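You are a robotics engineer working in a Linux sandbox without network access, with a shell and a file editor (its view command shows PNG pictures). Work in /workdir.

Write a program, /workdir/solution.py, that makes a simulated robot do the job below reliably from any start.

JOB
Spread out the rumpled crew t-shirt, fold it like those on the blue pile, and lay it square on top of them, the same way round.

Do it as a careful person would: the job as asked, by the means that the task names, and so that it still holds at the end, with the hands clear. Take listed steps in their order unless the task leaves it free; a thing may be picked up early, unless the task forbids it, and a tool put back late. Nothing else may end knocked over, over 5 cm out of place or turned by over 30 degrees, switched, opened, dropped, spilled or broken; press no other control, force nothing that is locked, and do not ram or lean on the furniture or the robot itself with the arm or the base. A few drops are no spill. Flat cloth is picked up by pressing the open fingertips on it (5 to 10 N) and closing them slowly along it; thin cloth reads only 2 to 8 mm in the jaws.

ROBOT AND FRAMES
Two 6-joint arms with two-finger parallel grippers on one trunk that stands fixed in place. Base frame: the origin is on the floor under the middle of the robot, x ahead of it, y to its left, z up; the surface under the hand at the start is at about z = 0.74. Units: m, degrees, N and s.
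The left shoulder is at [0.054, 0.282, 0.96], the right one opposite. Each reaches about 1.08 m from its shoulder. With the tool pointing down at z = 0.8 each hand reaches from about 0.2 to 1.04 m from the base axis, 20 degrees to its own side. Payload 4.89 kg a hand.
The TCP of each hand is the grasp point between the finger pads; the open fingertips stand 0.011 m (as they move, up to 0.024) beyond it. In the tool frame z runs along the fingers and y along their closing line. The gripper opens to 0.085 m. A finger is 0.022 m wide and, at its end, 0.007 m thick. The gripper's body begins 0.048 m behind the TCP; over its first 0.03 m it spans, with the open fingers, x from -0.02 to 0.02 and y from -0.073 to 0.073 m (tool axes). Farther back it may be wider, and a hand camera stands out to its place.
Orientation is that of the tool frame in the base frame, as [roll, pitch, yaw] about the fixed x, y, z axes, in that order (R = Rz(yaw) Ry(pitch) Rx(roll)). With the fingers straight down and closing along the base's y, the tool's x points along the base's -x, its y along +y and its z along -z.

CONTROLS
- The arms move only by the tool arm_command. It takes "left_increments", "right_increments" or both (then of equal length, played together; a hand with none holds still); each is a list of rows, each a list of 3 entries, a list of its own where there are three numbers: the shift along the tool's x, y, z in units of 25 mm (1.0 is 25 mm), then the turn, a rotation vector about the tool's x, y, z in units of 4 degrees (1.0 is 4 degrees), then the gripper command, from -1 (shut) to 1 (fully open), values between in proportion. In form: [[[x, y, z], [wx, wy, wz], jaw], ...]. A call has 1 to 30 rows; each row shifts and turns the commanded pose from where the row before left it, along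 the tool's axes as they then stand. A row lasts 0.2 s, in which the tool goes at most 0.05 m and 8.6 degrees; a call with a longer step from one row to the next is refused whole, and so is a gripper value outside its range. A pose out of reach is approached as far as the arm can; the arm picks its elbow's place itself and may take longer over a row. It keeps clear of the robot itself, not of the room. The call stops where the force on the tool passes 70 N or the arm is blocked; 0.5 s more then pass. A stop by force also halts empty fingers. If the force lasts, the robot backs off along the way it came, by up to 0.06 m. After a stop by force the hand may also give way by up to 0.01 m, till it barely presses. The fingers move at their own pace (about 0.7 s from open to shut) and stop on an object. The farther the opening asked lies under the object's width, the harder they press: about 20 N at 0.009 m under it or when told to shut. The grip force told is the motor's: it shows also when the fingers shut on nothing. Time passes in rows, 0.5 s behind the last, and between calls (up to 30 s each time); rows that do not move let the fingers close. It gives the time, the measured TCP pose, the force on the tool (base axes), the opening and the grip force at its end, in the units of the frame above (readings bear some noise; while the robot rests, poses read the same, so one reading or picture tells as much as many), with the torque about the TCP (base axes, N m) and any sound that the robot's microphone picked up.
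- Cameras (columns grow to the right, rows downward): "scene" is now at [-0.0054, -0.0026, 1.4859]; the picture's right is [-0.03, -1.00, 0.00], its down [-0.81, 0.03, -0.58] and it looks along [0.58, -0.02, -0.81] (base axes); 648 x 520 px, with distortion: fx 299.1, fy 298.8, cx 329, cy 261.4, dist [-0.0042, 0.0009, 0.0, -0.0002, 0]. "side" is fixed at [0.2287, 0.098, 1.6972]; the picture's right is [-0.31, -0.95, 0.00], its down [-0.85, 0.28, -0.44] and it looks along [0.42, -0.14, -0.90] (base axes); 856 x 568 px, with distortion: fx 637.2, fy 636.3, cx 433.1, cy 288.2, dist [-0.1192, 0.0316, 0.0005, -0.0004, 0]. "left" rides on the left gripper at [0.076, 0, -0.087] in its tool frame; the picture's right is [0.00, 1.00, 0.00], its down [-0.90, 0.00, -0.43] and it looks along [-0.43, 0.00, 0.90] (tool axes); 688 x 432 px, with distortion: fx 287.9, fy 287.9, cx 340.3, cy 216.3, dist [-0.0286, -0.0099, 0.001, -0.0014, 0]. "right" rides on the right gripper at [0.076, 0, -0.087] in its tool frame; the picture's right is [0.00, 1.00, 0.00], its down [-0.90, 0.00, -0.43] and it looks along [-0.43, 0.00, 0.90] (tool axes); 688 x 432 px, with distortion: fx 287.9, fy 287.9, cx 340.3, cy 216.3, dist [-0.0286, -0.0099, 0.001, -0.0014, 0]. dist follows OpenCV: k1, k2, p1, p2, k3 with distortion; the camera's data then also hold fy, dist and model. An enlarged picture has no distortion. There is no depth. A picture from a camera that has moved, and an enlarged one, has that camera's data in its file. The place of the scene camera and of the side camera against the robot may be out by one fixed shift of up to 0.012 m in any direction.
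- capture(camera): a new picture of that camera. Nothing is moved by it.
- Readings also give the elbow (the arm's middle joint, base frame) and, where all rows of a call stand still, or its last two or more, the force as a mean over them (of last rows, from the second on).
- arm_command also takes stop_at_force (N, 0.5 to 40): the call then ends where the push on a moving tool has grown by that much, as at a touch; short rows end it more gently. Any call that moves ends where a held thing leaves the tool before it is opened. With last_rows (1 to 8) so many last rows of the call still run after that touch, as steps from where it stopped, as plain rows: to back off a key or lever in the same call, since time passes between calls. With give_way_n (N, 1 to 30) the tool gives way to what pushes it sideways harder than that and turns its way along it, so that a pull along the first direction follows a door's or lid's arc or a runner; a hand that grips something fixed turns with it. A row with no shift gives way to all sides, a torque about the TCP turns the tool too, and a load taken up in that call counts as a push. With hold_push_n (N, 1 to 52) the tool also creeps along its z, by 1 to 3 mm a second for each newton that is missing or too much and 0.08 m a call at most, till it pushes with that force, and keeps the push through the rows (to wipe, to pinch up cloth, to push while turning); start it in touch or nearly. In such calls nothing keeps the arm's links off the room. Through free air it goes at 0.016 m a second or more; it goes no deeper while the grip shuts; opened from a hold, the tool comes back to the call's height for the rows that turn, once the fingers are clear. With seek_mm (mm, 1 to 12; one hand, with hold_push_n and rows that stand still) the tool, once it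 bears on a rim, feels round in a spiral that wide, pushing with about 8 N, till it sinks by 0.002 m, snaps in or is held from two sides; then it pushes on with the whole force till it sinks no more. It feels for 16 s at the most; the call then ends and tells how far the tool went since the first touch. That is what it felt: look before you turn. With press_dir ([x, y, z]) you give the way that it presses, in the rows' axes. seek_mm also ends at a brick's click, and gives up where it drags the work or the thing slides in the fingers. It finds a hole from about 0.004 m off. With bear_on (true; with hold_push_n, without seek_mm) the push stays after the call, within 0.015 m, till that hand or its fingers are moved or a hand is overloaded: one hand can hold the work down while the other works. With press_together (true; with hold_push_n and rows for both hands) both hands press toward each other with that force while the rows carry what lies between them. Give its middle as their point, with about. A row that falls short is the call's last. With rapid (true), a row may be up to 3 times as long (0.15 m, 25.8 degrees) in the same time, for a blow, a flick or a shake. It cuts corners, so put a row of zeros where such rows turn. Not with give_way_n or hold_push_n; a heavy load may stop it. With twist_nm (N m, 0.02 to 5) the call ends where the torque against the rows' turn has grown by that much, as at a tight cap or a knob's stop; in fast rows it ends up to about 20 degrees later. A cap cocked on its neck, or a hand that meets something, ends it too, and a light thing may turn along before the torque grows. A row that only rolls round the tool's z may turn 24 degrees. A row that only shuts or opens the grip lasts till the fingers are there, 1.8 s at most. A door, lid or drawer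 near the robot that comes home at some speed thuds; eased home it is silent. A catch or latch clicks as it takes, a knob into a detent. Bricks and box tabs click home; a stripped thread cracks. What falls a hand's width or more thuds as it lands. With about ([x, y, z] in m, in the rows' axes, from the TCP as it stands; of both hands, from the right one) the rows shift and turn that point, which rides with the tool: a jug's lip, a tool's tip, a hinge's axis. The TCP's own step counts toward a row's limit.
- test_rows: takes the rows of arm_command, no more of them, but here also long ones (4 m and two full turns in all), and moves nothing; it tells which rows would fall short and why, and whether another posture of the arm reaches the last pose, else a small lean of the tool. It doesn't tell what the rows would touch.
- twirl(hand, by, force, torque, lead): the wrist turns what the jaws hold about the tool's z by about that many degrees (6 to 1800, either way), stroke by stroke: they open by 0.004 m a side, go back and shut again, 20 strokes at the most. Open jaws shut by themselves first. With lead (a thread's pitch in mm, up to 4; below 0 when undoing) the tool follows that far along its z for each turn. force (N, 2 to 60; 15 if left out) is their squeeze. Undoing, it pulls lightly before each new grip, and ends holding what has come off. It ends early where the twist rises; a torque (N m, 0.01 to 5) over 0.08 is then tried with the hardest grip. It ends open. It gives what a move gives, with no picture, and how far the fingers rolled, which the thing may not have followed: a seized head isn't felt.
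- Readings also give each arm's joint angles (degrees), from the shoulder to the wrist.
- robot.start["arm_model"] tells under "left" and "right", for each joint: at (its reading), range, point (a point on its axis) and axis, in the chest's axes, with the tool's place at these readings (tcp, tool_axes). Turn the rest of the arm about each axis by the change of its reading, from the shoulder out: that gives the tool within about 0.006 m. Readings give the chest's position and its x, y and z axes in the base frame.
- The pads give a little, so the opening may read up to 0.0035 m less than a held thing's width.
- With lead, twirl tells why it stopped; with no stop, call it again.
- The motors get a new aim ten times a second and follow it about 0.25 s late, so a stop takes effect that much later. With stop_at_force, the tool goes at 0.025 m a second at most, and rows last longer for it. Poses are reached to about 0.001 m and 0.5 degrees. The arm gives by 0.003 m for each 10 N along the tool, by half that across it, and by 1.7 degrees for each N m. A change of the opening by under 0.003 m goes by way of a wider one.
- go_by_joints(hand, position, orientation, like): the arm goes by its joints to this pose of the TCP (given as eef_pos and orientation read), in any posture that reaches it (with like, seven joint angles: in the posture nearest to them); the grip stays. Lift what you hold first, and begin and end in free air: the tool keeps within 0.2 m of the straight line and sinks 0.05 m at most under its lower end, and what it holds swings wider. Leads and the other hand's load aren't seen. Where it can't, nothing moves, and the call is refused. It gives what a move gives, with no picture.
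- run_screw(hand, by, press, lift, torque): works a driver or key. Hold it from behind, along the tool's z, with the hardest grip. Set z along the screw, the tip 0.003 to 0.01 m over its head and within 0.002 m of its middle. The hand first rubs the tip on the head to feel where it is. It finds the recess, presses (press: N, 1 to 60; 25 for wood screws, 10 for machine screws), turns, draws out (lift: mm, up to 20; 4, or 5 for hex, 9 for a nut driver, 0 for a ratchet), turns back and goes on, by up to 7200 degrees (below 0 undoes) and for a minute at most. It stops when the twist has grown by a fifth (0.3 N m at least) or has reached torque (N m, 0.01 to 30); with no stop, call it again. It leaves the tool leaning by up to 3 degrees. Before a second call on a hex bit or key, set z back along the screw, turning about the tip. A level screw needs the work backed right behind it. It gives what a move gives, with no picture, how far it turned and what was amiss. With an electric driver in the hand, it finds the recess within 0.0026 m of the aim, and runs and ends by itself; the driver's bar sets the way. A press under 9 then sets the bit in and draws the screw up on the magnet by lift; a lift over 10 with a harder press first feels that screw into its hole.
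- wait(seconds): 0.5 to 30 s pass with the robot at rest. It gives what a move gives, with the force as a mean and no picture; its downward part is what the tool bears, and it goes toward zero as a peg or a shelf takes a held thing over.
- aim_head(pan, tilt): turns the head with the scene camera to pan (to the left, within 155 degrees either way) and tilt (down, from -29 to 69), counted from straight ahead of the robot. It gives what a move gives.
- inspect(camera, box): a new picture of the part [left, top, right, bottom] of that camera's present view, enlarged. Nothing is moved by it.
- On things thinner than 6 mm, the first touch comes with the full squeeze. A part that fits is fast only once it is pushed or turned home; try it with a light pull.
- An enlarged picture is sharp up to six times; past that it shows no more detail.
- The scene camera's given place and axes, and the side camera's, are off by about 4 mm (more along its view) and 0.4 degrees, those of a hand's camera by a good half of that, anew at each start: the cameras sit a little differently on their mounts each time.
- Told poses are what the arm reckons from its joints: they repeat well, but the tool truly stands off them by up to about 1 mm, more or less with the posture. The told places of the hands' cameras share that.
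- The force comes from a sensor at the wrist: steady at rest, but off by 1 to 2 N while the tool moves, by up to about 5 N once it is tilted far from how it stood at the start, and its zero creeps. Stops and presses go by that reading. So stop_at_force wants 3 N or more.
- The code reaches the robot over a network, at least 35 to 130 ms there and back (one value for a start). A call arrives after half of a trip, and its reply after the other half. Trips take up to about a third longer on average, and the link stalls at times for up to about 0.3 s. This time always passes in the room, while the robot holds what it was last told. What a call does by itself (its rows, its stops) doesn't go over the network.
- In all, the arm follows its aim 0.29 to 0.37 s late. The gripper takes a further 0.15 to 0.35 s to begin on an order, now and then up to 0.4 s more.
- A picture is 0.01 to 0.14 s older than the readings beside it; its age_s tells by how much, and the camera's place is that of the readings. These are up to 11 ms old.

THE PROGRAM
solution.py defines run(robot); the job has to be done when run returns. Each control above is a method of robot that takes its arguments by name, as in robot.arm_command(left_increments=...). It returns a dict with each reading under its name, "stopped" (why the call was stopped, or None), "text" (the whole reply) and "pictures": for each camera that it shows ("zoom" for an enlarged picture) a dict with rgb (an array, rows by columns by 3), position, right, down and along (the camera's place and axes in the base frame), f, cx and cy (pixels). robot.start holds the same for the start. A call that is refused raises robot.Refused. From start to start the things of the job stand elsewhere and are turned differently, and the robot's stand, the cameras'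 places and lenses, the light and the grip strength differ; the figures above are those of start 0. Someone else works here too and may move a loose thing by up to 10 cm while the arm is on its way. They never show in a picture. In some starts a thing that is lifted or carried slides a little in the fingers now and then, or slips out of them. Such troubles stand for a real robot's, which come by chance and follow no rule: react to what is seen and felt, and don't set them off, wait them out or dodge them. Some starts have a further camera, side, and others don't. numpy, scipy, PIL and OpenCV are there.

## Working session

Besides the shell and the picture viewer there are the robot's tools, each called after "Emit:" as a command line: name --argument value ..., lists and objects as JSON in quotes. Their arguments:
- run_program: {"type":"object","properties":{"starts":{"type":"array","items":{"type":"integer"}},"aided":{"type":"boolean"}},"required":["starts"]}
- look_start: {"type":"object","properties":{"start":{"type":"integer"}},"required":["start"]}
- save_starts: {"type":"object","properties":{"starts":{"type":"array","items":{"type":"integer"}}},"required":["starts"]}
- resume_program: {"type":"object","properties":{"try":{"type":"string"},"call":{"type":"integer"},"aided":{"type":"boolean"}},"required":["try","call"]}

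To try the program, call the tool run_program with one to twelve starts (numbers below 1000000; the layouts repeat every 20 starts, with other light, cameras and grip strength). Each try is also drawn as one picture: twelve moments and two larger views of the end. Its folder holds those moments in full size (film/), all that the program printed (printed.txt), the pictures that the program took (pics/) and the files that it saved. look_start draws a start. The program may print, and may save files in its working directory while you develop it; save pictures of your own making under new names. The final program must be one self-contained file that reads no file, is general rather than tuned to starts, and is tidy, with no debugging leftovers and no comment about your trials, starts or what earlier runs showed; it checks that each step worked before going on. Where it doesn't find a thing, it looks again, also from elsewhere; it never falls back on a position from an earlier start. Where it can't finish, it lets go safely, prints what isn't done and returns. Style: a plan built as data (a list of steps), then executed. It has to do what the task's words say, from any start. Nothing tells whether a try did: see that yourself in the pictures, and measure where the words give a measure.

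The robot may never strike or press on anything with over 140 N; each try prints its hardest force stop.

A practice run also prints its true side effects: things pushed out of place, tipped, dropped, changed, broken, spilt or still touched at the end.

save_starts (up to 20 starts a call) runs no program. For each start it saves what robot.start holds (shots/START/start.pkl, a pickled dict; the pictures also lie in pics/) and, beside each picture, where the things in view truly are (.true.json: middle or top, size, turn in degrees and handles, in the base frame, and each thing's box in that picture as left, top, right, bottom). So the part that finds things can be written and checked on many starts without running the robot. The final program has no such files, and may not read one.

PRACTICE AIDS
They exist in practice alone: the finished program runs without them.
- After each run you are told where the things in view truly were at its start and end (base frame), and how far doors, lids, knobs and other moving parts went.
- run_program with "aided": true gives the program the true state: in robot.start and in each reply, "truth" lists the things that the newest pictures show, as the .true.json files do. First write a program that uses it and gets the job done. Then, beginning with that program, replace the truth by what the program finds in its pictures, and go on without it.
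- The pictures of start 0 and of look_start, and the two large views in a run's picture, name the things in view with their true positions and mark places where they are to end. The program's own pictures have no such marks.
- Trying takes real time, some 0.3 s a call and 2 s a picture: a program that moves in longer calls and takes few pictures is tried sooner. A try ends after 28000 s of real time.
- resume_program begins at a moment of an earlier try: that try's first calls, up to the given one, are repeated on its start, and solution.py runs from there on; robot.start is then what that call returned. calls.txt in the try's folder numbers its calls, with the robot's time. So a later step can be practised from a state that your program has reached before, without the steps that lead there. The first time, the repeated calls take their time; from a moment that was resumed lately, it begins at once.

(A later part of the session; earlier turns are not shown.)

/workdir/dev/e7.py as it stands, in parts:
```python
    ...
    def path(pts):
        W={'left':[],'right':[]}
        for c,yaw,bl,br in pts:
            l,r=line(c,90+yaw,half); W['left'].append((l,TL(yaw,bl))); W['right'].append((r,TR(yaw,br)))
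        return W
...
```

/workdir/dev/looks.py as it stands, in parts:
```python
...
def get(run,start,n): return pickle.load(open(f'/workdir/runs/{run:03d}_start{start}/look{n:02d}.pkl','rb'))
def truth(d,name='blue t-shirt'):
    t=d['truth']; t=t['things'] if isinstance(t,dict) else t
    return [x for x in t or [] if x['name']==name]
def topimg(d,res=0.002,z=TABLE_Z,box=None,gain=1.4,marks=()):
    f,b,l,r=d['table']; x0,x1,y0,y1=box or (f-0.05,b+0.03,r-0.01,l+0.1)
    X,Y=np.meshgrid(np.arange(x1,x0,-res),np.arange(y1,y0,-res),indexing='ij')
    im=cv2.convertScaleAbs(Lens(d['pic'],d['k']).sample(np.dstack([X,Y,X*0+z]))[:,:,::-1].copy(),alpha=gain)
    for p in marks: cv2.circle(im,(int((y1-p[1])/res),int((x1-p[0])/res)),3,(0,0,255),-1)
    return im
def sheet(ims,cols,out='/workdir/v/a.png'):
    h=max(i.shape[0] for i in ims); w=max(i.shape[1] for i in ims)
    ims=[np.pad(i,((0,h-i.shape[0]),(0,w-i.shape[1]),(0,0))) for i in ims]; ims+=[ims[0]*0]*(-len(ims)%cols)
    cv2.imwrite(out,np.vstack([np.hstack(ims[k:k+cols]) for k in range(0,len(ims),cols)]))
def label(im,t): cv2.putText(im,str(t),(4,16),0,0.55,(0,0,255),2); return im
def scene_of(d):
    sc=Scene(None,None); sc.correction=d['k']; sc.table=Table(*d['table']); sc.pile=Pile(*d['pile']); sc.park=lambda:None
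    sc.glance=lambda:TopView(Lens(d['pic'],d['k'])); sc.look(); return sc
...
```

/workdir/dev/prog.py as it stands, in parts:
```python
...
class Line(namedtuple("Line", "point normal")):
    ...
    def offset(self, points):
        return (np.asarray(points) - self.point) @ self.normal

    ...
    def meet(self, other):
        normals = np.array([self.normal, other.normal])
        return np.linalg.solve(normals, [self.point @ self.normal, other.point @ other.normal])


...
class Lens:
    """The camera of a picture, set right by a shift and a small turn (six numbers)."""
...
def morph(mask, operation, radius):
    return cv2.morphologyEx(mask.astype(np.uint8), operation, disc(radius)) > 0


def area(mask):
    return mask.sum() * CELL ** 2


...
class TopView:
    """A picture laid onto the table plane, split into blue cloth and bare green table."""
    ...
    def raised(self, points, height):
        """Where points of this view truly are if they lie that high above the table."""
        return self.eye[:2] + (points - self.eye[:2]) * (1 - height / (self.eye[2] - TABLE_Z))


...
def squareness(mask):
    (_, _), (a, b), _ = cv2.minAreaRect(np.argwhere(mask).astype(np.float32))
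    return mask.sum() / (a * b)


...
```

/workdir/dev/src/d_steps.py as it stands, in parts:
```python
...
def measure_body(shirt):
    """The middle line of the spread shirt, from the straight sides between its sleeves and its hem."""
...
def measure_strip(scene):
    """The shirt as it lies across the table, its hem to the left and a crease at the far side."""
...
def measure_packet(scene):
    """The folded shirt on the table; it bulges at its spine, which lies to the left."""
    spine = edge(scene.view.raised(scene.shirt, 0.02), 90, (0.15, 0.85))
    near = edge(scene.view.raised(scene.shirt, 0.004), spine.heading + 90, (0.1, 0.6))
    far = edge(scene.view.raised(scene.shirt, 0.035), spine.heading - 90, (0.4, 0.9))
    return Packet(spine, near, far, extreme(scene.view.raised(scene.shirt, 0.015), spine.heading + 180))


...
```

View /workdir/v/b.png

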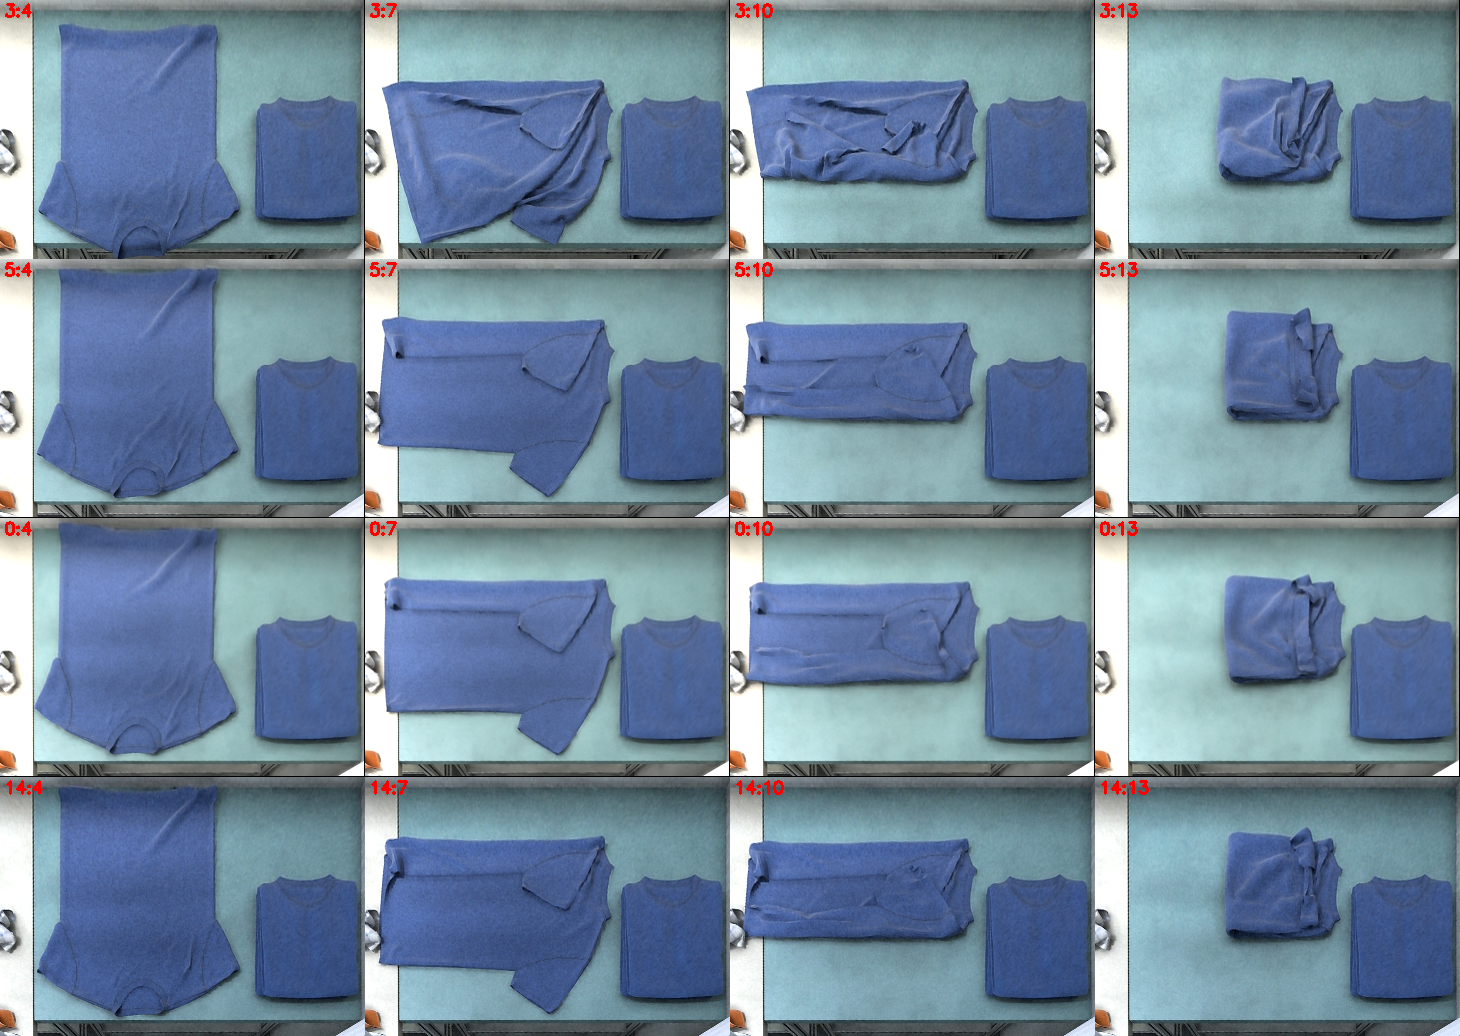

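View /workdir/v/a.png

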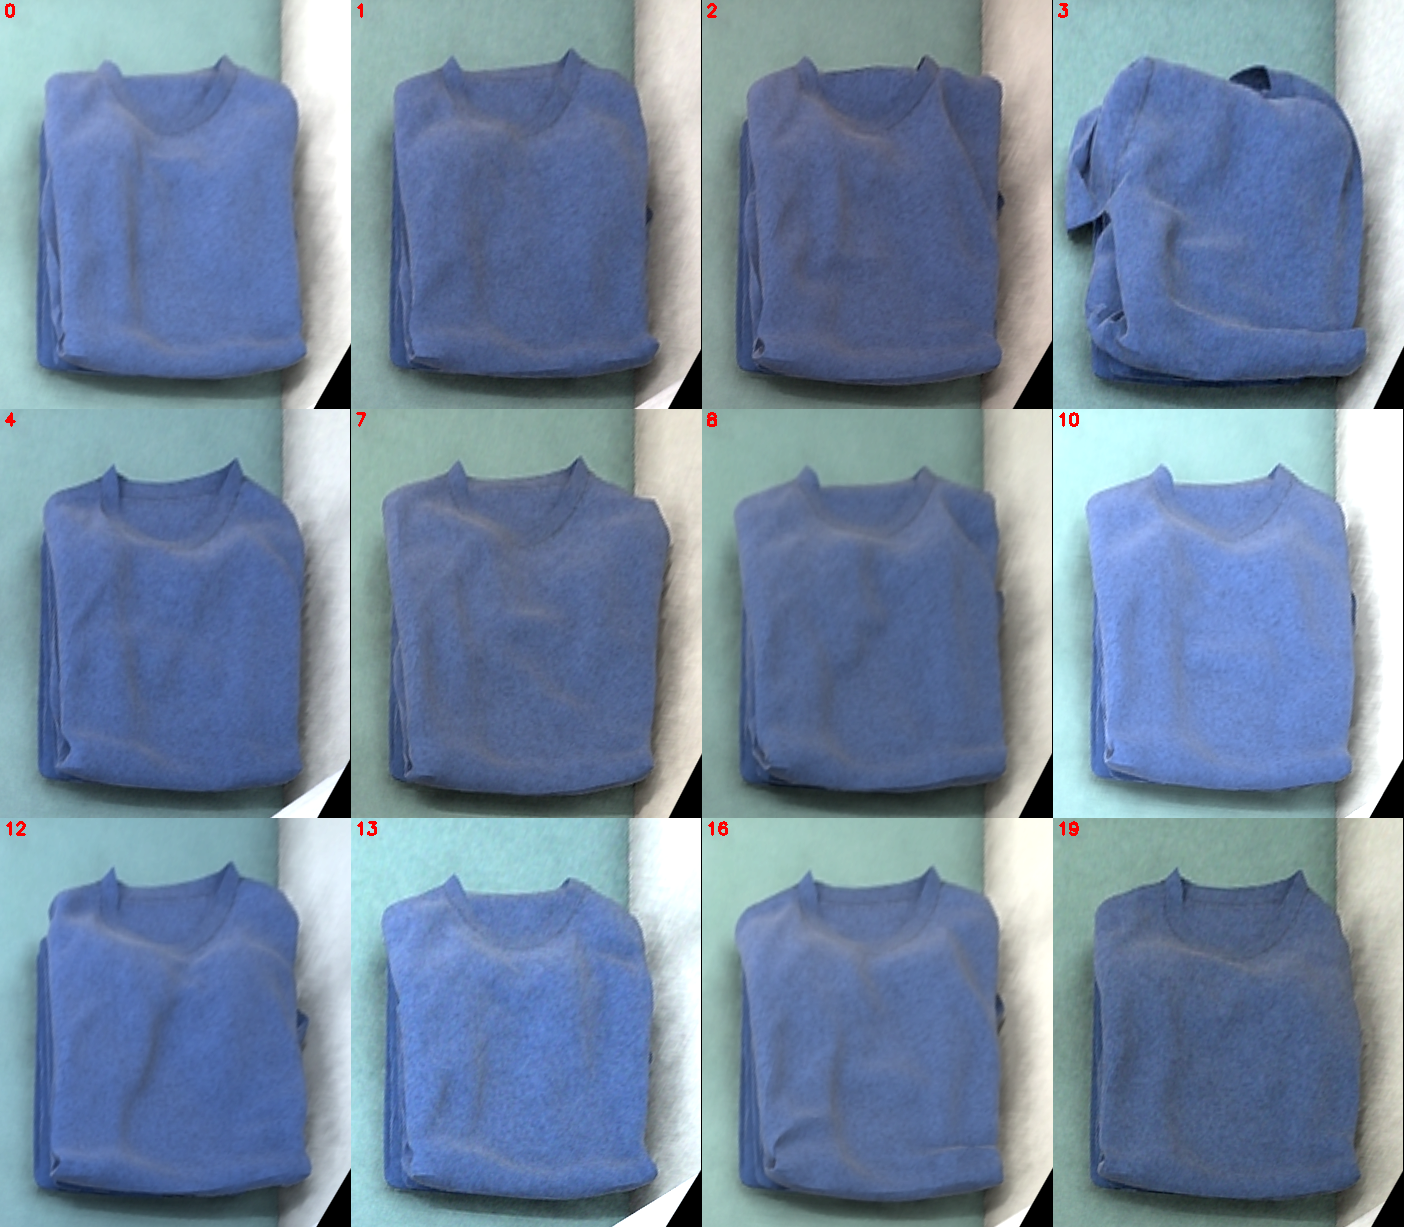

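```bash
cd /workdir/dev; python looks.py 16 4 0.003 3:4,7,10,13 7:4,7,10,13 8:4,7,10,13; for r in 016_start3 017_start3 016_start7 016_start0; do echo $r; sed -n '/== grip_first/,/== fold_second/p' ../runs/$r/log.txt | cut -c1-200 | grep -v glance | tail -12; done
```

```text
016_start3
48 [67.9|760] n=9 L [1.054 0.204 0.815] F=[ 1.5 -2.8 -2. ] w=40.0 R [0.626 0.066 0.84 ] F=[ 0.4 -0.4 -0.3] w=3.2 
49 [69.1|787] n=2 L [1.08  0.212 0.769] F=[-0.5 -3.2  4.6] w=40.5 R [0.626 0.066 0.84 ] F=[ 0.2 -0.4 -0.3] w=3.2 
50 [70.9|833] n=5 L [1.081 0.212 0.769] F=[-0.9 -2.9  5.2] w=40.5 R [0.626 0.066 0.84 ] F=[ 0.5 -0.5 -0.6] w=3.2 
51 [76.9|970] n=2 L [1.081 0.212 0.77 ] F=[ 2.  -3.4  6.3] w=5.3 R [0.626 0.066 0.84 ] F=[ 0.8 -1.1 -0.6] w=3.2 
== turn_over from call 51
52    test: left hand would fall short: row 12 (row 12: joint 3 at its end (1 is at the shoulder); short by 0.011 m and 0.0 degrees; no clear posture reaches the last pose from here; it does with the 
54 [82.8|1092] n=24 L [0.496 0.336 1.244] F=[-0.1 -0.4 -0.9] w=2.3 R [ 0.492 -0.212  1.242] F=[ 0.   0.  -0.8] w=3.2 
55 [88.7|1221] n=25 L [0.944 0.338 0.78 ] F=[ 0.1 -1.1 -0.4] w=2.3 R [ 0.946 -0.212  0.781] F=[-0.2 -0.8 -0.7] w=3.2 
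56 [90.3|1254] n=1 L [0.944 0.338 0.78 ] F=[ 0.6 -1.  -0.8] w=25.3 R [ 0.946 -0.212  0.781] F=[ 0.6 -0.8 -0.3] w=25.3 
57 [91.9|1276] n=4 L [0.964 0.336 0.879] F=[ 0.4 -1.2 -1.2] w=25.3 R [ 0.963 -0.211  0.879] F=[ 0.4  0.  -0.6] w=25.3 
58 [95.5|1280] n=14 L [0.621 0.419 1.104] F=[-0.2 -0.1 -0.6] w=0.0 R [ 0.601 -0.36   1.103] F=[ 0.9 -0.5 -0.7] w=0.0 
== fold_second_side from call 59
017_start3
44 [68.9|598] n=9 L [1.053 0.183 0.816] F=[ 1.6 -2.3 -1.4] w=40.0 R [0.574 0.07  0.84 ] F=[ 0.1  0.1 -0.4] w=2.8 
45 [70.4|625] n=2 L [1.079 0.193 0.766] F=[ 0.6 -3.1  2.2] w=40.0 R [0.574 0.07  0.84 ] F=[ 0.3  0.3 -0.9] w=2.8 
46 [72.2|655] n=5 L [1.078 0.193 0.765] F=[ 1.7 -2.4  5.5] w=40.0 R [0.573 0.07  0.841] F=[ 0.4 -0.2 -0.3] w=2.8 
47 [78.2|745] n=2 L [1.078 0.193 0.767] F=[ 2.7 -3.3  5.2] w=3.7 R [0.574 0.07  0.84 ] F=[ 0.6  0.1 -0.4] w=2.8 
== turn_over from call 47
48    test: right hand would fall short: row 11, 12 (row 11: joint 3 at its end (1 is at the shoulder); short by 0.015 m and 0.0 degrees; no clear posture reaches the last pose from here; it does with
50 [84.4|842] n=25 L [0.493 0.39  1.242] F=[ 0.  -0.7 -0.9] w=2.3 R [ 0.492 -0.21   1.244] F=[-0.1  0.3 -0.5] w=2.8 
51 [90.4|928] n=25 L [0.945 0.392 0.781] F=[ 0.1 -1.5 -0.8] w=2.8 R [ 0.945 -0.212  0.78 ] F=[ 0.1 -0.2 -0.2] w=2.8 
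52 [92.0|953] n=1 L [0.945 0.392 0.781] F=[ 0.5 -1.  -1.2] w=24.8 R [ 0.945 -0.212  0.78 ] F=[ 0.9 -0.8 -0.1] w=24.8 
53 [93.4|966] n=3 L [0.964 0.39  0.839] F=[ 0.5 -0.8 -1.5] w=24.8 R [ 0.964 -0.211  0.84 ] F=[ 0.3 -0.6 -1. ] w=24.8 
54 [97.2|970] n=15 L [0.621 0.419 1.104] F=[0.1 0.  0. ] w=0.0 R [ 0.599 -0.36   1.101] F=[ 0.1 -0.6  0.2] w=0.0 
== fold_second_side from call 55
016_start7
37 [64.1|682] n=8 L [0.875 0.42  0.921] F=[ 0.  -0.3  0.9] w=40.0 R [0.524 0.072 0.84 ] F=[ 0.2 -0.2 -0.7] w=4.0 
38 [66.9|730] n=6 L [1.026 0.219 0.832] F=[-0.4 -0.5  1.2] w=40.0 R [0.525 0.073 0.84 ] F=[ 0.   0.1 -0.5] w=4.0 
39 [69.0|768] n=2 L [1.044 0.217 0.77 ] F=[-0.4 -0.4  1.8] w=40.0 R [0.525 0.072 0.84 ] F=[0.2 0.2 0.1] w=4.0 
40 [70.7|796] n=5 L [1.046 0.216 0.768] F=[-1.4 -0.6  4.3] w=40.0 R [0.525 0.072 0.84 ] F=[0.4 0.4 0. ] w=4.0 
41 [73.9|854] n=2 L [1.046 0.216 0.769] F=[-0.9 -0.4  6.6] w=4.4 R [0.525 0.072 0.84 ] F=[-0.1  0.  -0.5] w=4.0 
== turn_over from call 41
43 [79.9|989] n=26 L [0.392 0.392 1.242] F=[ 0.6 -0.7 -0.2] w=4.0 R [ 0.391 -0.212  1.241] F=[ 0.1  0.7 -0.9] w=4.0 
44 [85.9|1117] n=26 L [0.91  0.397 0.776] F=[-1.5 -0.1  3.4] w=4.0 R [ 0.911 -0.211  0.778] F=[ 0.   0.3 -0.5] w=4.0 
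45 [87.4|1153] n=1 L [0.909 0.397 0.775] F=[0.3 0.  0.4] w=25.3 R [ 0.91  -0.21   0.778] F=[-0.3 -0.3  0.1] w=24.9 
46 [88.9|1176] n=4 L [0.932 0.394 0.877] F=[ 0.2  0.3 -0.3] w=25.3 R [ 0.932 -0.21   0.877] F=[ 0.4 -0.3 -0.4] w=24.9 
47 [92.5|1179] n=14 L [0.62  0.421 1.104] F=[ 0.1  0.1 -0.3] w=0.0 R [ 0.599 -0.36   1.102] F=[ 0.3 -0.1 -0.3] w=0.0 
== fold_second_side from call 48
016_start0
37 [61.8|669] n=8 L [0.821 0.42  0.922] F=[-0.8  1.   0.4] w=39.9 R [0.435 0.085 0.842] F=[-0.4  0.  -0.3] w=2.4 
38 [64.6|712] n=6 L [0.935 0.22  0.831] F=[-1.1  1.3  0.3] w=39.9 R [0.435 0.086 0.841] F=[ 0.  -0.5 -0.4] w=2.4 
39 [66.7|742] n=2 L [0.954 0.219 0.771] F=[-1.2  1.5  0.6] w=39.9 R [0.435 0.086 0.841] F=[ 0.3  0.  -0.4] w=2.4 
40 [68.4|769] n=5 L [0.956 0.218 0.768] F=[-1.3  1.4  2.9] w=39.9 R [0.435 0.086 0.841] F=[ 0.3 -0.1 -0.4] w=2.4 
41 [74.3|886] n=2 L [0.957 0.219 0.769] F=[-1.8  1.7  5.3] w=6.3 R [0.435 0.086 0.841] F=[ 0.  -0.1  0.2] w=2.4 
== turn_over from call 41
43 [80.5|1035] n=27 L [0.291 0.393 1.239] F=[-0.4 -1.4 -0.7] w=4.8 R [ 0.291 -0.214  1.242] F=[ 0.2  1.2 -0.4] w=2.4 
44 [86.4|1179] n=26 L [0.808 0.395 0.775] F=[-1.4 -0.5  2.1] w=4.8 R [ 0.811 -0.211  0.778] F=[-0.7  0.3  0.8] w=2.4 
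45 [87.8|1214] n=1 L [0.808 0.396 0.774] F=[-0.2  0.3  0.5] w=24.9 R [ 0.811 -0.211  0.778] F=[0.1 0.  0.6] w=25.2 
46 [89.3|1240] n=4 L [0.832 0.392 0.877] F=[-0.7 -0.2 -0.1] w=24.9 R [ 0.832 -0.212  0.877] F=[0.4 0.2 0.2] w=25.5 
47 [92.6|1244] n=13 L [0.621 0.421 1.103] F=[-0.8 -0.5  0.4] w=0.0 R [ 0.599 -0.359  1.103] F=[0.  0.3 0. ] w=0.0 
== fold_second_side from call 48
```

View /workdir/v/a.png

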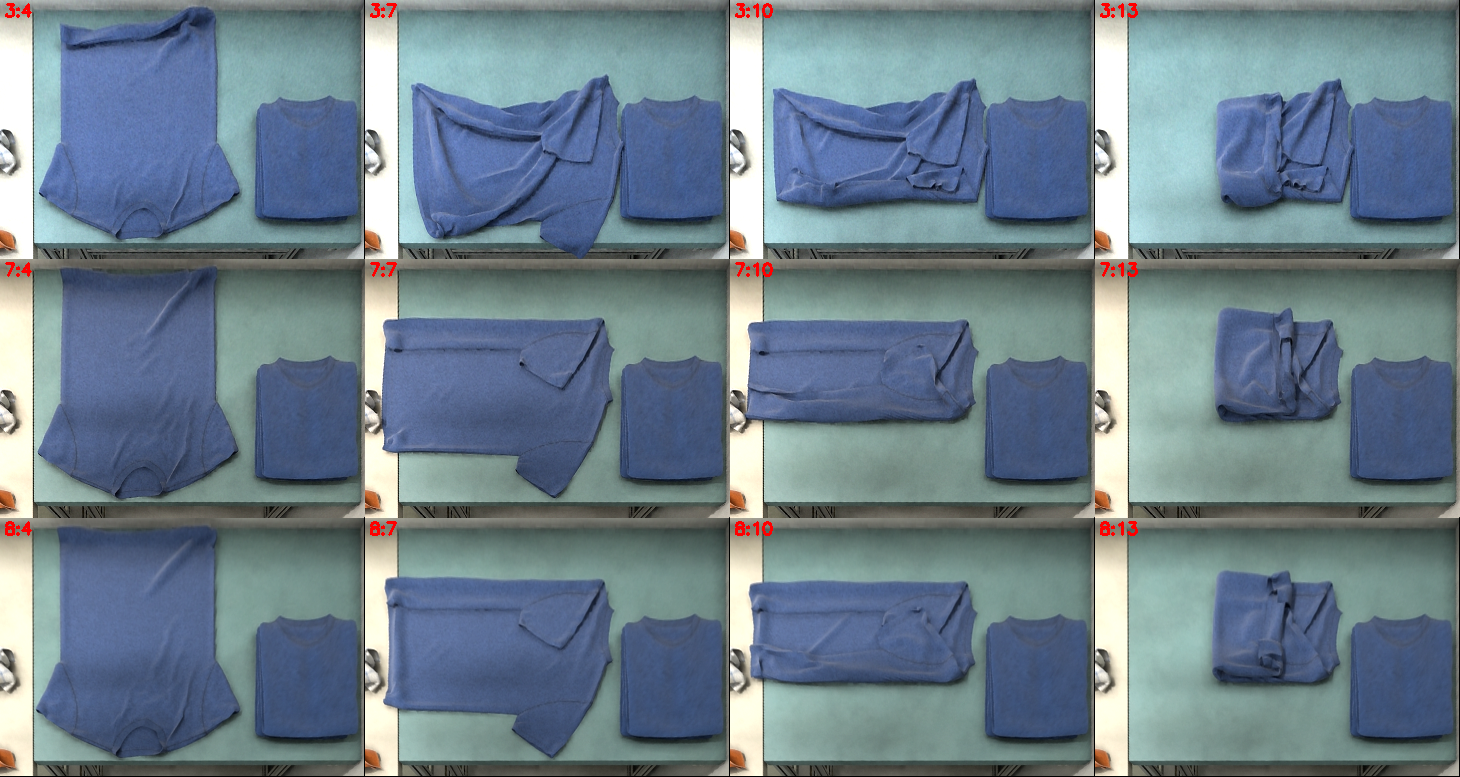

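```bash
cd /workdir/dev; cat > /tmp/oc.py <<'E'
import sys; sys.path.insert(0,'/workdir/dev')
from looks import *
ims=[]
for run,s in [(17,0),(17,5),(17,14),(17,17),(16,1),(16,7)]:
    for n in (7,10,13):
        d=get(run,s,n); t=truth(d)[0]; oc=np.array(t['own_corners']); f=d['table'][0]
        box=(f+0.18,f+0.60,0.12,0.48) if n<13 else (f+0.18,f+0.60,-0.28,0.08)
        if n!=7: ims.append(label(topimg(d,0.0012,0.76,box,1.6,oc),f'{run}/{s}:{n}'))
        print(run,s,n,oc[:2].tolist())
    print('  hang',truth(get(run,s,16))[0]['own_corners'][:2], [np.round(p[:3],3).tolist() for p in get(run,s,16)['poses'].values()])
sheet(ims,4)
E
python /tmp/oc.py
```

```text
17 0 7 [[0.441, 0.42, 0.749], [0.745, 0.403, 0.745]]
17 0 10 [[0.617, 0.415, 0.756], [0.732, 0.404, 0.745]]
17 0 13 [[0.599, -0.108, 0.781], [0.737, -0.163, 0.771]]
  hang [[0.533, -0.186, 0.858], [0.68, -0.361, 0.869]] [[0.537, -0.162, 1.156], [0.693, -0.341, 1.156]]
17 5 7 [[0.466, 0.446, 0.749], [0.718, 0.39, 0.746]]
17 5 10 [[0.625, 0.439, 0.761], [0.705, 0.392, 0.746]]
17 5 13 [[0.626, -0.118, 0.79], [0.72, -0.13, 0.768]]
  hang [[0.529, -0.18, 0.835], [0.649, -0.336, 0.865]] [[0.535, -0.159, 1.156], [0.686, -0.341, 1.154]]
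17 14 7 [[0.465, 0.445, 0.746], [0.72, 0.399, 0.753]]
17 14 10 [[0.626, 0.437, 0.755], [0.708, 0.402, 0.754]]
17 14 13 [[0.626, -0.129, 0.786], [0.728, -0.124, 0.764]]
  hang [[0.543, -0.187, 0.842], [0.655, -0.35, 0.85]] [[0.535, -0.156, 1.156], [0.694, -0.347, 1.153]]
17 17 7 [[0.47, 0.448, 0.746], [0.73, 0.381, 0.75]]
17 17 10 [[0.639, 0.437, 0.754], [0.72, 0.385, 0.749]]
17 17 13 [[0.625, -0.104, 0.771], [0.716, -0.135, 0.774]]
  hang [[0.54, -0.185, 0.843], [0.681, -0.364, 0.864]] [[0.549, -0.179, 1.154], [0.676, -0.326, 1.152]]
16 1 7 [[0.442, 0.435, 0.749], [0.75, 0.408, 0.743]]
16 1 10 [[0.6, 0.43, 0.756], [0.74, 0.409, 0.743]]
16 1 13 [[0.586, -0.077, 0.794], [0.745, -0.063, 0.773]]
  hang [[0.553, -0.198, 0.875], [0.673, -0.378, 0.886]] [[0.534, -0.16, 1.155], [0.687, -0.339, 1.156]]
16 7 7 [[0.546, 0.43, 0.751], [0.852, 0.405, 0.745]]
16 7 10 [[0.725, 0.425, 0.758], [0.843, 0.405, 0.746]]
16 7 13 [[0.719, -0.073, 0.79], [0.844, -0.078, 0.772]]
  hang [[0.617, -0.191, 0.883], [0.774, -0.384, 0.897]] [[0.62, -0.155, 1.155], [0.783, -0.345, 1.155]]
```

View /workdir/v/a.png

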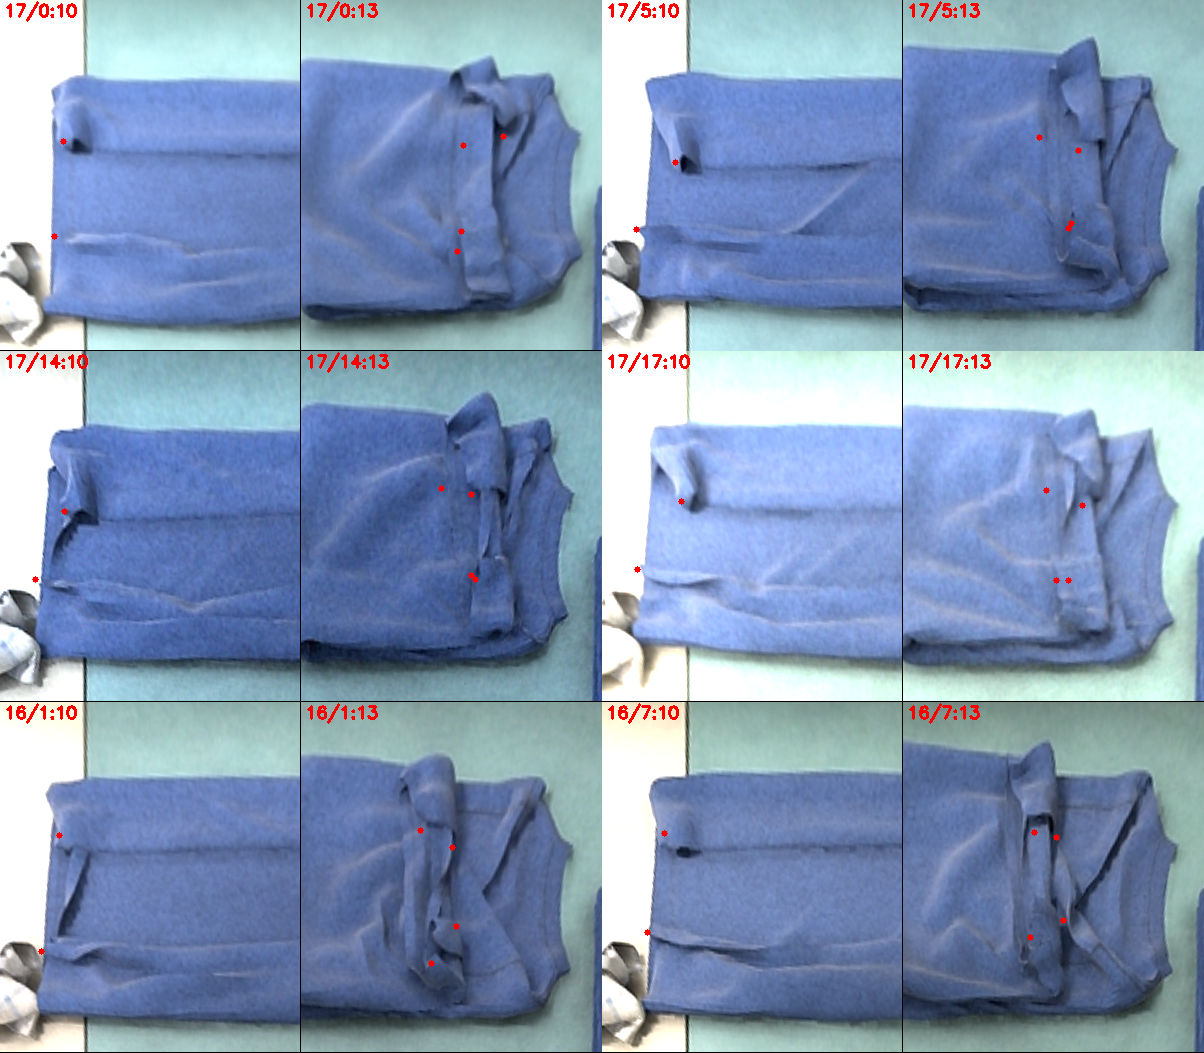

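```bash
cd /workdir/dev; python - <<'E'
import sys; sys.path.insert(0,'/workdir/dev')
from looks import *
for n in (7,8,9,10):
    d=get(17,4,n); t=truth(d); print(n,t and (t[0]['centre'],t[0]['own_corners']))
sc=scene_of(get(17,4,7)); d=get(17,4,9)
v=TopView(Lens(d['pic'],d['k']),sc.view.green)
m=sc.mask.copy()
for p in d['poses'].values(): m&=np.linalg.norm(TopView.GRID-np.array(p[:2]),axis=-1)>0.09
u=morph(m&v.bare&~v.glare,cv2.MORPH_OPEN,0.004); print(area(u)); pts=TopView.GRID[u]
sheet([topimg(get(17,4,7),0.002),topimg(d,0.002,marks=pts[::40])],2)
E
sed -n 43,53p ../runs/017_start4/log.txt | cut -c1-160
```

```text
7 ([0.637, 0.067, 0.744], [[0.45, 0.43, 0.756], [0.748, 0.404, 0.746], [0.629, -0.108, 0.746], [0.326, -0.096, 0.75]])
8 ([0.637, 0.067, 0.744], [[0.45, 0.43, 0.756], [0.748, 0.404, 0.746], [0.629, -0.108, 0.746], [0.326, -0.096, 0.75]])
9 ([0.626, 0.072, 0.744], [[0.461, 0.426, 0.753], [0.729, 0.407, 0.747], [0.621, -0.1, 0.746], [0.32, -0.093, 0.749]])
10 ([0.627, 0.071, 0.744], [[0.441, 0.427, 0.75], [0.729, 0.407, 0.747], [0.621, -0.1, 0.746], [0.317, -0.097, 0.748]])
0.0012879999999999999
== fold_second_side from call 48
50 [98.9|991] n=14 L [0.461 0.417 0.839] F=[0.5 0.3 0.1] w=40.2 R [ 0.321 -0.072  0.842] F=[-0.2 -0.1  0.1] w=40.2 
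51 glance 8
52 [100.3|997] n=2 L [0.461 0.416 0.774] F=[ 0.1 -0.2  0.7] w=40.2 R [ 0.325 -0.072  0.774] F=[ 0.3 -0.9 -0.7] w=40.2 
53 [102.1|1019] n=5 L [0.461 0.416 0.765] F=[0.4 0.4 1.4] w=40.2 R [ 0.325 -0.072  0.765] F=[-0.2 -1.   4.1] w=40.2 
54 [108.2|1105] n=2 L [0.461 0.416 0.766] F=[-0.9 -0.1  5.4] w=2.7 R [ 0.326 -0.071  0.766] F=[ 1.2 -0.6  5.7] w=3.1 
55 glance 9
56 [110.3|1131] n=1 L [0.461 0.416 0.766] F=[-0.2  0.   0.1] w=39.8 R [ 0.326 -0.072  0.767] F=[ 0.5 -0.5 -0.9] w=40.6 
57 [114.3|1143] n=16 L [0.62  0.419 1.1  ] F=[0.2 0.3 0.4] w=0.0 R [ 0.601 -0.36   1.099] F=[ 0.1 -0.5 -1.2] w=0.0 
58 glance 10
== fold_second_side from call 58
```

View /workdir/v/a.png

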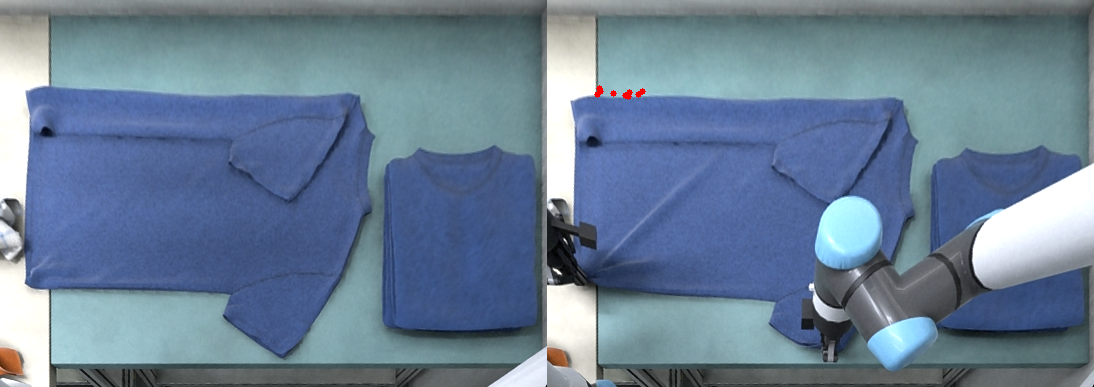

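```bash
cd /workdir/dev; cat reach.py; python - <<'E'
import sys; sys.path.insert(0,'/workdir/dev')
from looks import *
# check values across runs
for run,ss in ((17,(0,1,4,5,6,9,11,14,16,17,3)),(16,(0,2,3,7,8,12,13))):
  for s in ss:
    o=3 if (run,s)==(17,4) else 0
    try:
        sc=scene_of(get(run,s,4)); b=measure_body(sc.shirt); a=f"{run}/{s} spread fill {area(sc.mask)/b.width/b.length:.3f} w {b.width:.3f} l {b.length:.3f} h {b.middle.heading-90:.1f}"
        sc=scene_of(get(run,s,7)); st=measure_strip(sc); a+=f" | par {(st.near.heading-st.far.heading)%360-180:.1f} wid {-st.far.offset(st.near.point):.3f} len {-st.hem.offset(st.collar):.3f} A {area(sc.mask):.3f}"
        sc=scene_of(get(run,s,10+o)); st=measure_strip(sc); a+=f" | ptp {np.ptp(sc.view.raised(sc.shirt,0.01)@st.far.normal):.3f} sq {squareness(sc.mask):.2f}"
        sc=scene_of(get(run,s,13+o)); p=measure_packet(sc); a+=f" | len {-p.spine.offset(p.collar):.3f} sq {squareness(sc.mask):.2f} w {-p.far.offset(p.near.meet(p.spine)):.3f} h {p.spine.heading:.1f}"
    except Exception as e: a+=repr(e)
    print(a)
E
```

```text
import sys; sys.path.insert(0,'/workdir/dev')
from looks import *
def lack(h,p):
    R=p.rotation; z=R[:,2]; sg=1 if h=='left' else -1; W=p.tcp-0.242*z-[0.06,0.42*sg,0.96]
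    az=np.arctan2(W[1],W[0])+sg*np.arcsin(0.127/np.hypot(*W[:2])); n=np.array([-np.sin(az),np.cos(az),0]); a=np.cross(z,n); a/=np.linalg.norm(a)
    P=W-0.1*a; n6=np.cross(a,z); q6=np.degrees(np.arctan2(np.cross(n6,R[:,1])@-z,n6@R[:,1])); g=p.closing-90-np.degrees(az); q6=g+(q6-g+180)%360-180
    return np.hypot(P[0]*np.cos(az)+P[1]*np.sin(az),P[2])-0.8165,q6
from geo import load
class Fake:
    def __init__(s): s.p=dict(PARKED); s.q={h:None for h in HANDS}
    def poses(s): return dict(s.p)
    def short(s,stages):
        now=dict(s.p); worst={h:(0,None) for h in HANDS}; q=dict(s.q)
        for ways in stages:
            pcs=divide(now,ways,0.15,30)
            for h,ps in pcs.items():
                for p in ps:
                    e,q6=lack(h,p); e=max(e,0); a=500*(abs(q6)>175)
                    if e+a/500>worst[h][0]: worst[h]=(e+a/500,p)
                now[h]=ps[-1]
        return worst,now,q
def trial(sc,stage):
    for i,acts in enumerate(stage(sc)):
        w,now,q=sc.arms.short([a.ways for a in acts if isinstance(a,Move)])
        if max(v[0] for v in w.values())<0.002:
            sc.arms.p,sc.arms.q=now,q; print('  ',stage.__name__,'option',i,*[f'{h[0]} {np.array(p[:6]).round(2)}' for h,p in now.items()]); return True
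    print('  ',stage.__name__,'FAILS',*[f'{h[0]} {v[0]:.3f} {np.array(v[1][:6]).round(2)}' for h,v in w.items() if v[0]>0.002]); return False
def shifted(d,dx,ds,dy=0):
    sc=scene_of(d); t=sc.table
    sc.table=Table(t.front+dx,t.back+dx,t.left+dy,t.right+dy); sc.pile=sc.pile._replace(centre=sc.pile.centre+[dx,dy]); sc.shirt=sc.shirt+[ds,dy]; sc.arms=Fake()
    sc.glance=lambda:None
    return sc
import prog; prog_follow=prog.follow_pile
if __name__=='__main__':
  d4=dict(get(15,0,4)); d4['pic']=load('../runs/008_start0/pics/072_zoom.png')
  for dx,dy in [tuple(map(float,a.split(','))) for a in sys.argv[1:]]:
    print('stand',dx,dy)
    for step,d,ds in zip(PLAN,(get(15,14,1),get(15,14,4),get(15,14,7),get(15,14,10),d4),(dx,min(dx,0.12),min(dx,0.14),min(dx,0.14),min(dx,0.14))):
        prog.follow_pile=prog_follow; sc=shifted(d,dx,ds,dy); prog.follow_pile=lambda v,p:p
        for st in step.stages:
            if not trial(sc,st): break
17/0 spread fill 0.999 w 0.458 l 0.685 h -1.3 | par 0.6 wid 0.373 len 0.680 A 0.275 | ptp 0.299 sq 0.93 | len 0.346 sq 0.89 w 0.279 h 91.8
17/1 spread fill 1.000 w 0.454 l 0.692 h -0.5 | par -0.1 wid 0.381 len 0.681 A 0.281 | ptp 0.299 sq 0.94 | len 0.348 sq 0.91 w 0.289 h 90.1
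17/4 spread fill 0.999 w 0.454 l 0.685 h -1.3 | par 1.1 wid 0.376 len 0.682 A 0.277 | ptp 0.292 sq 0.95 | len 0.346 sq 0.90 w 0.284 h 87.9
17/5 spread fill 0.998 w 0.454 l 0.685 h -0.2 | par -2.6 wid 0.362 len 0.680 A 0.273 | ptp 0.296 sq 0.93 | len 0.335 sq 0.88 w 0.282 h 89.1
17/6 spread fill 0.993 w 0.447 l 0.685 h -0.6 | par -4.4 wid 0.367 len 0.671 A 0.271 | ptp 0.297 sq 0.92 | len 0.339 sq 0.89 w 0.281 h 87.4
17/9 spread fill 1.001 w 0.456 l 0.685 h -0.5 | par -1.0 wid 0.370 len 0.679 A 0.275 | ptp 0.287 sq 0.94 | len 0.344 sq 0.91 w 0.277 h 88.0
17/11 spread fill 0.989 w 0.452 l 0.686 h -0.5 | par -6.6 wid 0.355 len 0.666 A 0.261 | ptp 0.283 sq 0.92 | len 0.332 sq 0.87 w 0.274 h 86.2
17/14 spread fill 0.994 w 0.457 l 0.688 h -0.0 | par -1.8 wid 0.362 len 0.679 A 0.271 | ptp 0.289 sq 0.92 | len 0.332 sq 0.86 w 0.267 h 87.8
17/16 spread fill 0.998 w 0.454 l 0.683 h -0.6 | par -2.3 wid 0.361 len 0.675 A 0.270 | ptp 0.299 sq 0.92 | len 0.337 sq 0.89 w 0.276 h 88.6
17/17 spread fill 0.994 w 0.459 l 0.687 h -0.5 | par -1.7 wid 0.366 len 0.677 A 0.273 | ptp 0.286 sq 0.93 | len 0.339 sq 0.91 w 0.275 h 89.3
17/3 spread fill 0.981 w 0.459 l 0.701 h -0.2 | par 15.8 wid 0.437 len 0.648 A 0.267 | ptp 0.298 sq 0.90 | len 0.357 sq 0.90 w 0.256 h 88.0
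16/0 spread fill 0.999 w 0.456 l 0.686 h -1.6 | par -0.8 wid 0.377 len 0.679 A 0.277 | ptp 0.296 sq 0.93 | len 0.367 sq 0.91 w 0.283 h 89.1
16/2 spread fill 0.996 w 0.457 l 0.692 h -0.4 | par -0.4 wid 0.379 len 0.678 A 0.281 | ptp 0.296 sq 0.94 | len 0.374 sq 0.89 w 0.288 h 89.0
16/3 spread fill 0.943 w 0.461 l 0.691 h 0.2 | par 10.3 wid 0.367 len 0.612 A 0.246 | ptp 0.377 sq 0.83 | len 0.388 sq 0.85 w 0.287 h 90.5
16/7 spread fill 0.983 w 0.455 l 0.695 h -0.5 | par -0.9 wid 0.381 len 0.676 A 0.281 | ptp 0.300 sq 0.94 | len 0.365 sq 0.88 w 0.296 h 88.5
16/8 spread fill 0.995 w 0.458 l 0.692 h 0.1 | par -0.8 wid 0.377 len 0.660 A 0.273 | ptp 0.295 sq 0.96 | len 0.368 sq 0.90 w 0.281 h 87.3
16/12 spread fill 0.986 w 0.451 l 0.692 h -0.6 | par -1.4 wid 0.373 len 0.675 A 0.277 | ptp 0.305 sq 0.93 | len 0.360 sq 0.89 w 0.272 h 87.9
16/13 spread fill 0.991 w 0.457 l 0.685 h -1.4 | par 0.7 wid 0.378 len 0.679 A 0.277 | ptp 0.298 sq 0.94 | len 0.371 sq 0.88 w 0.280 h 88.8
```

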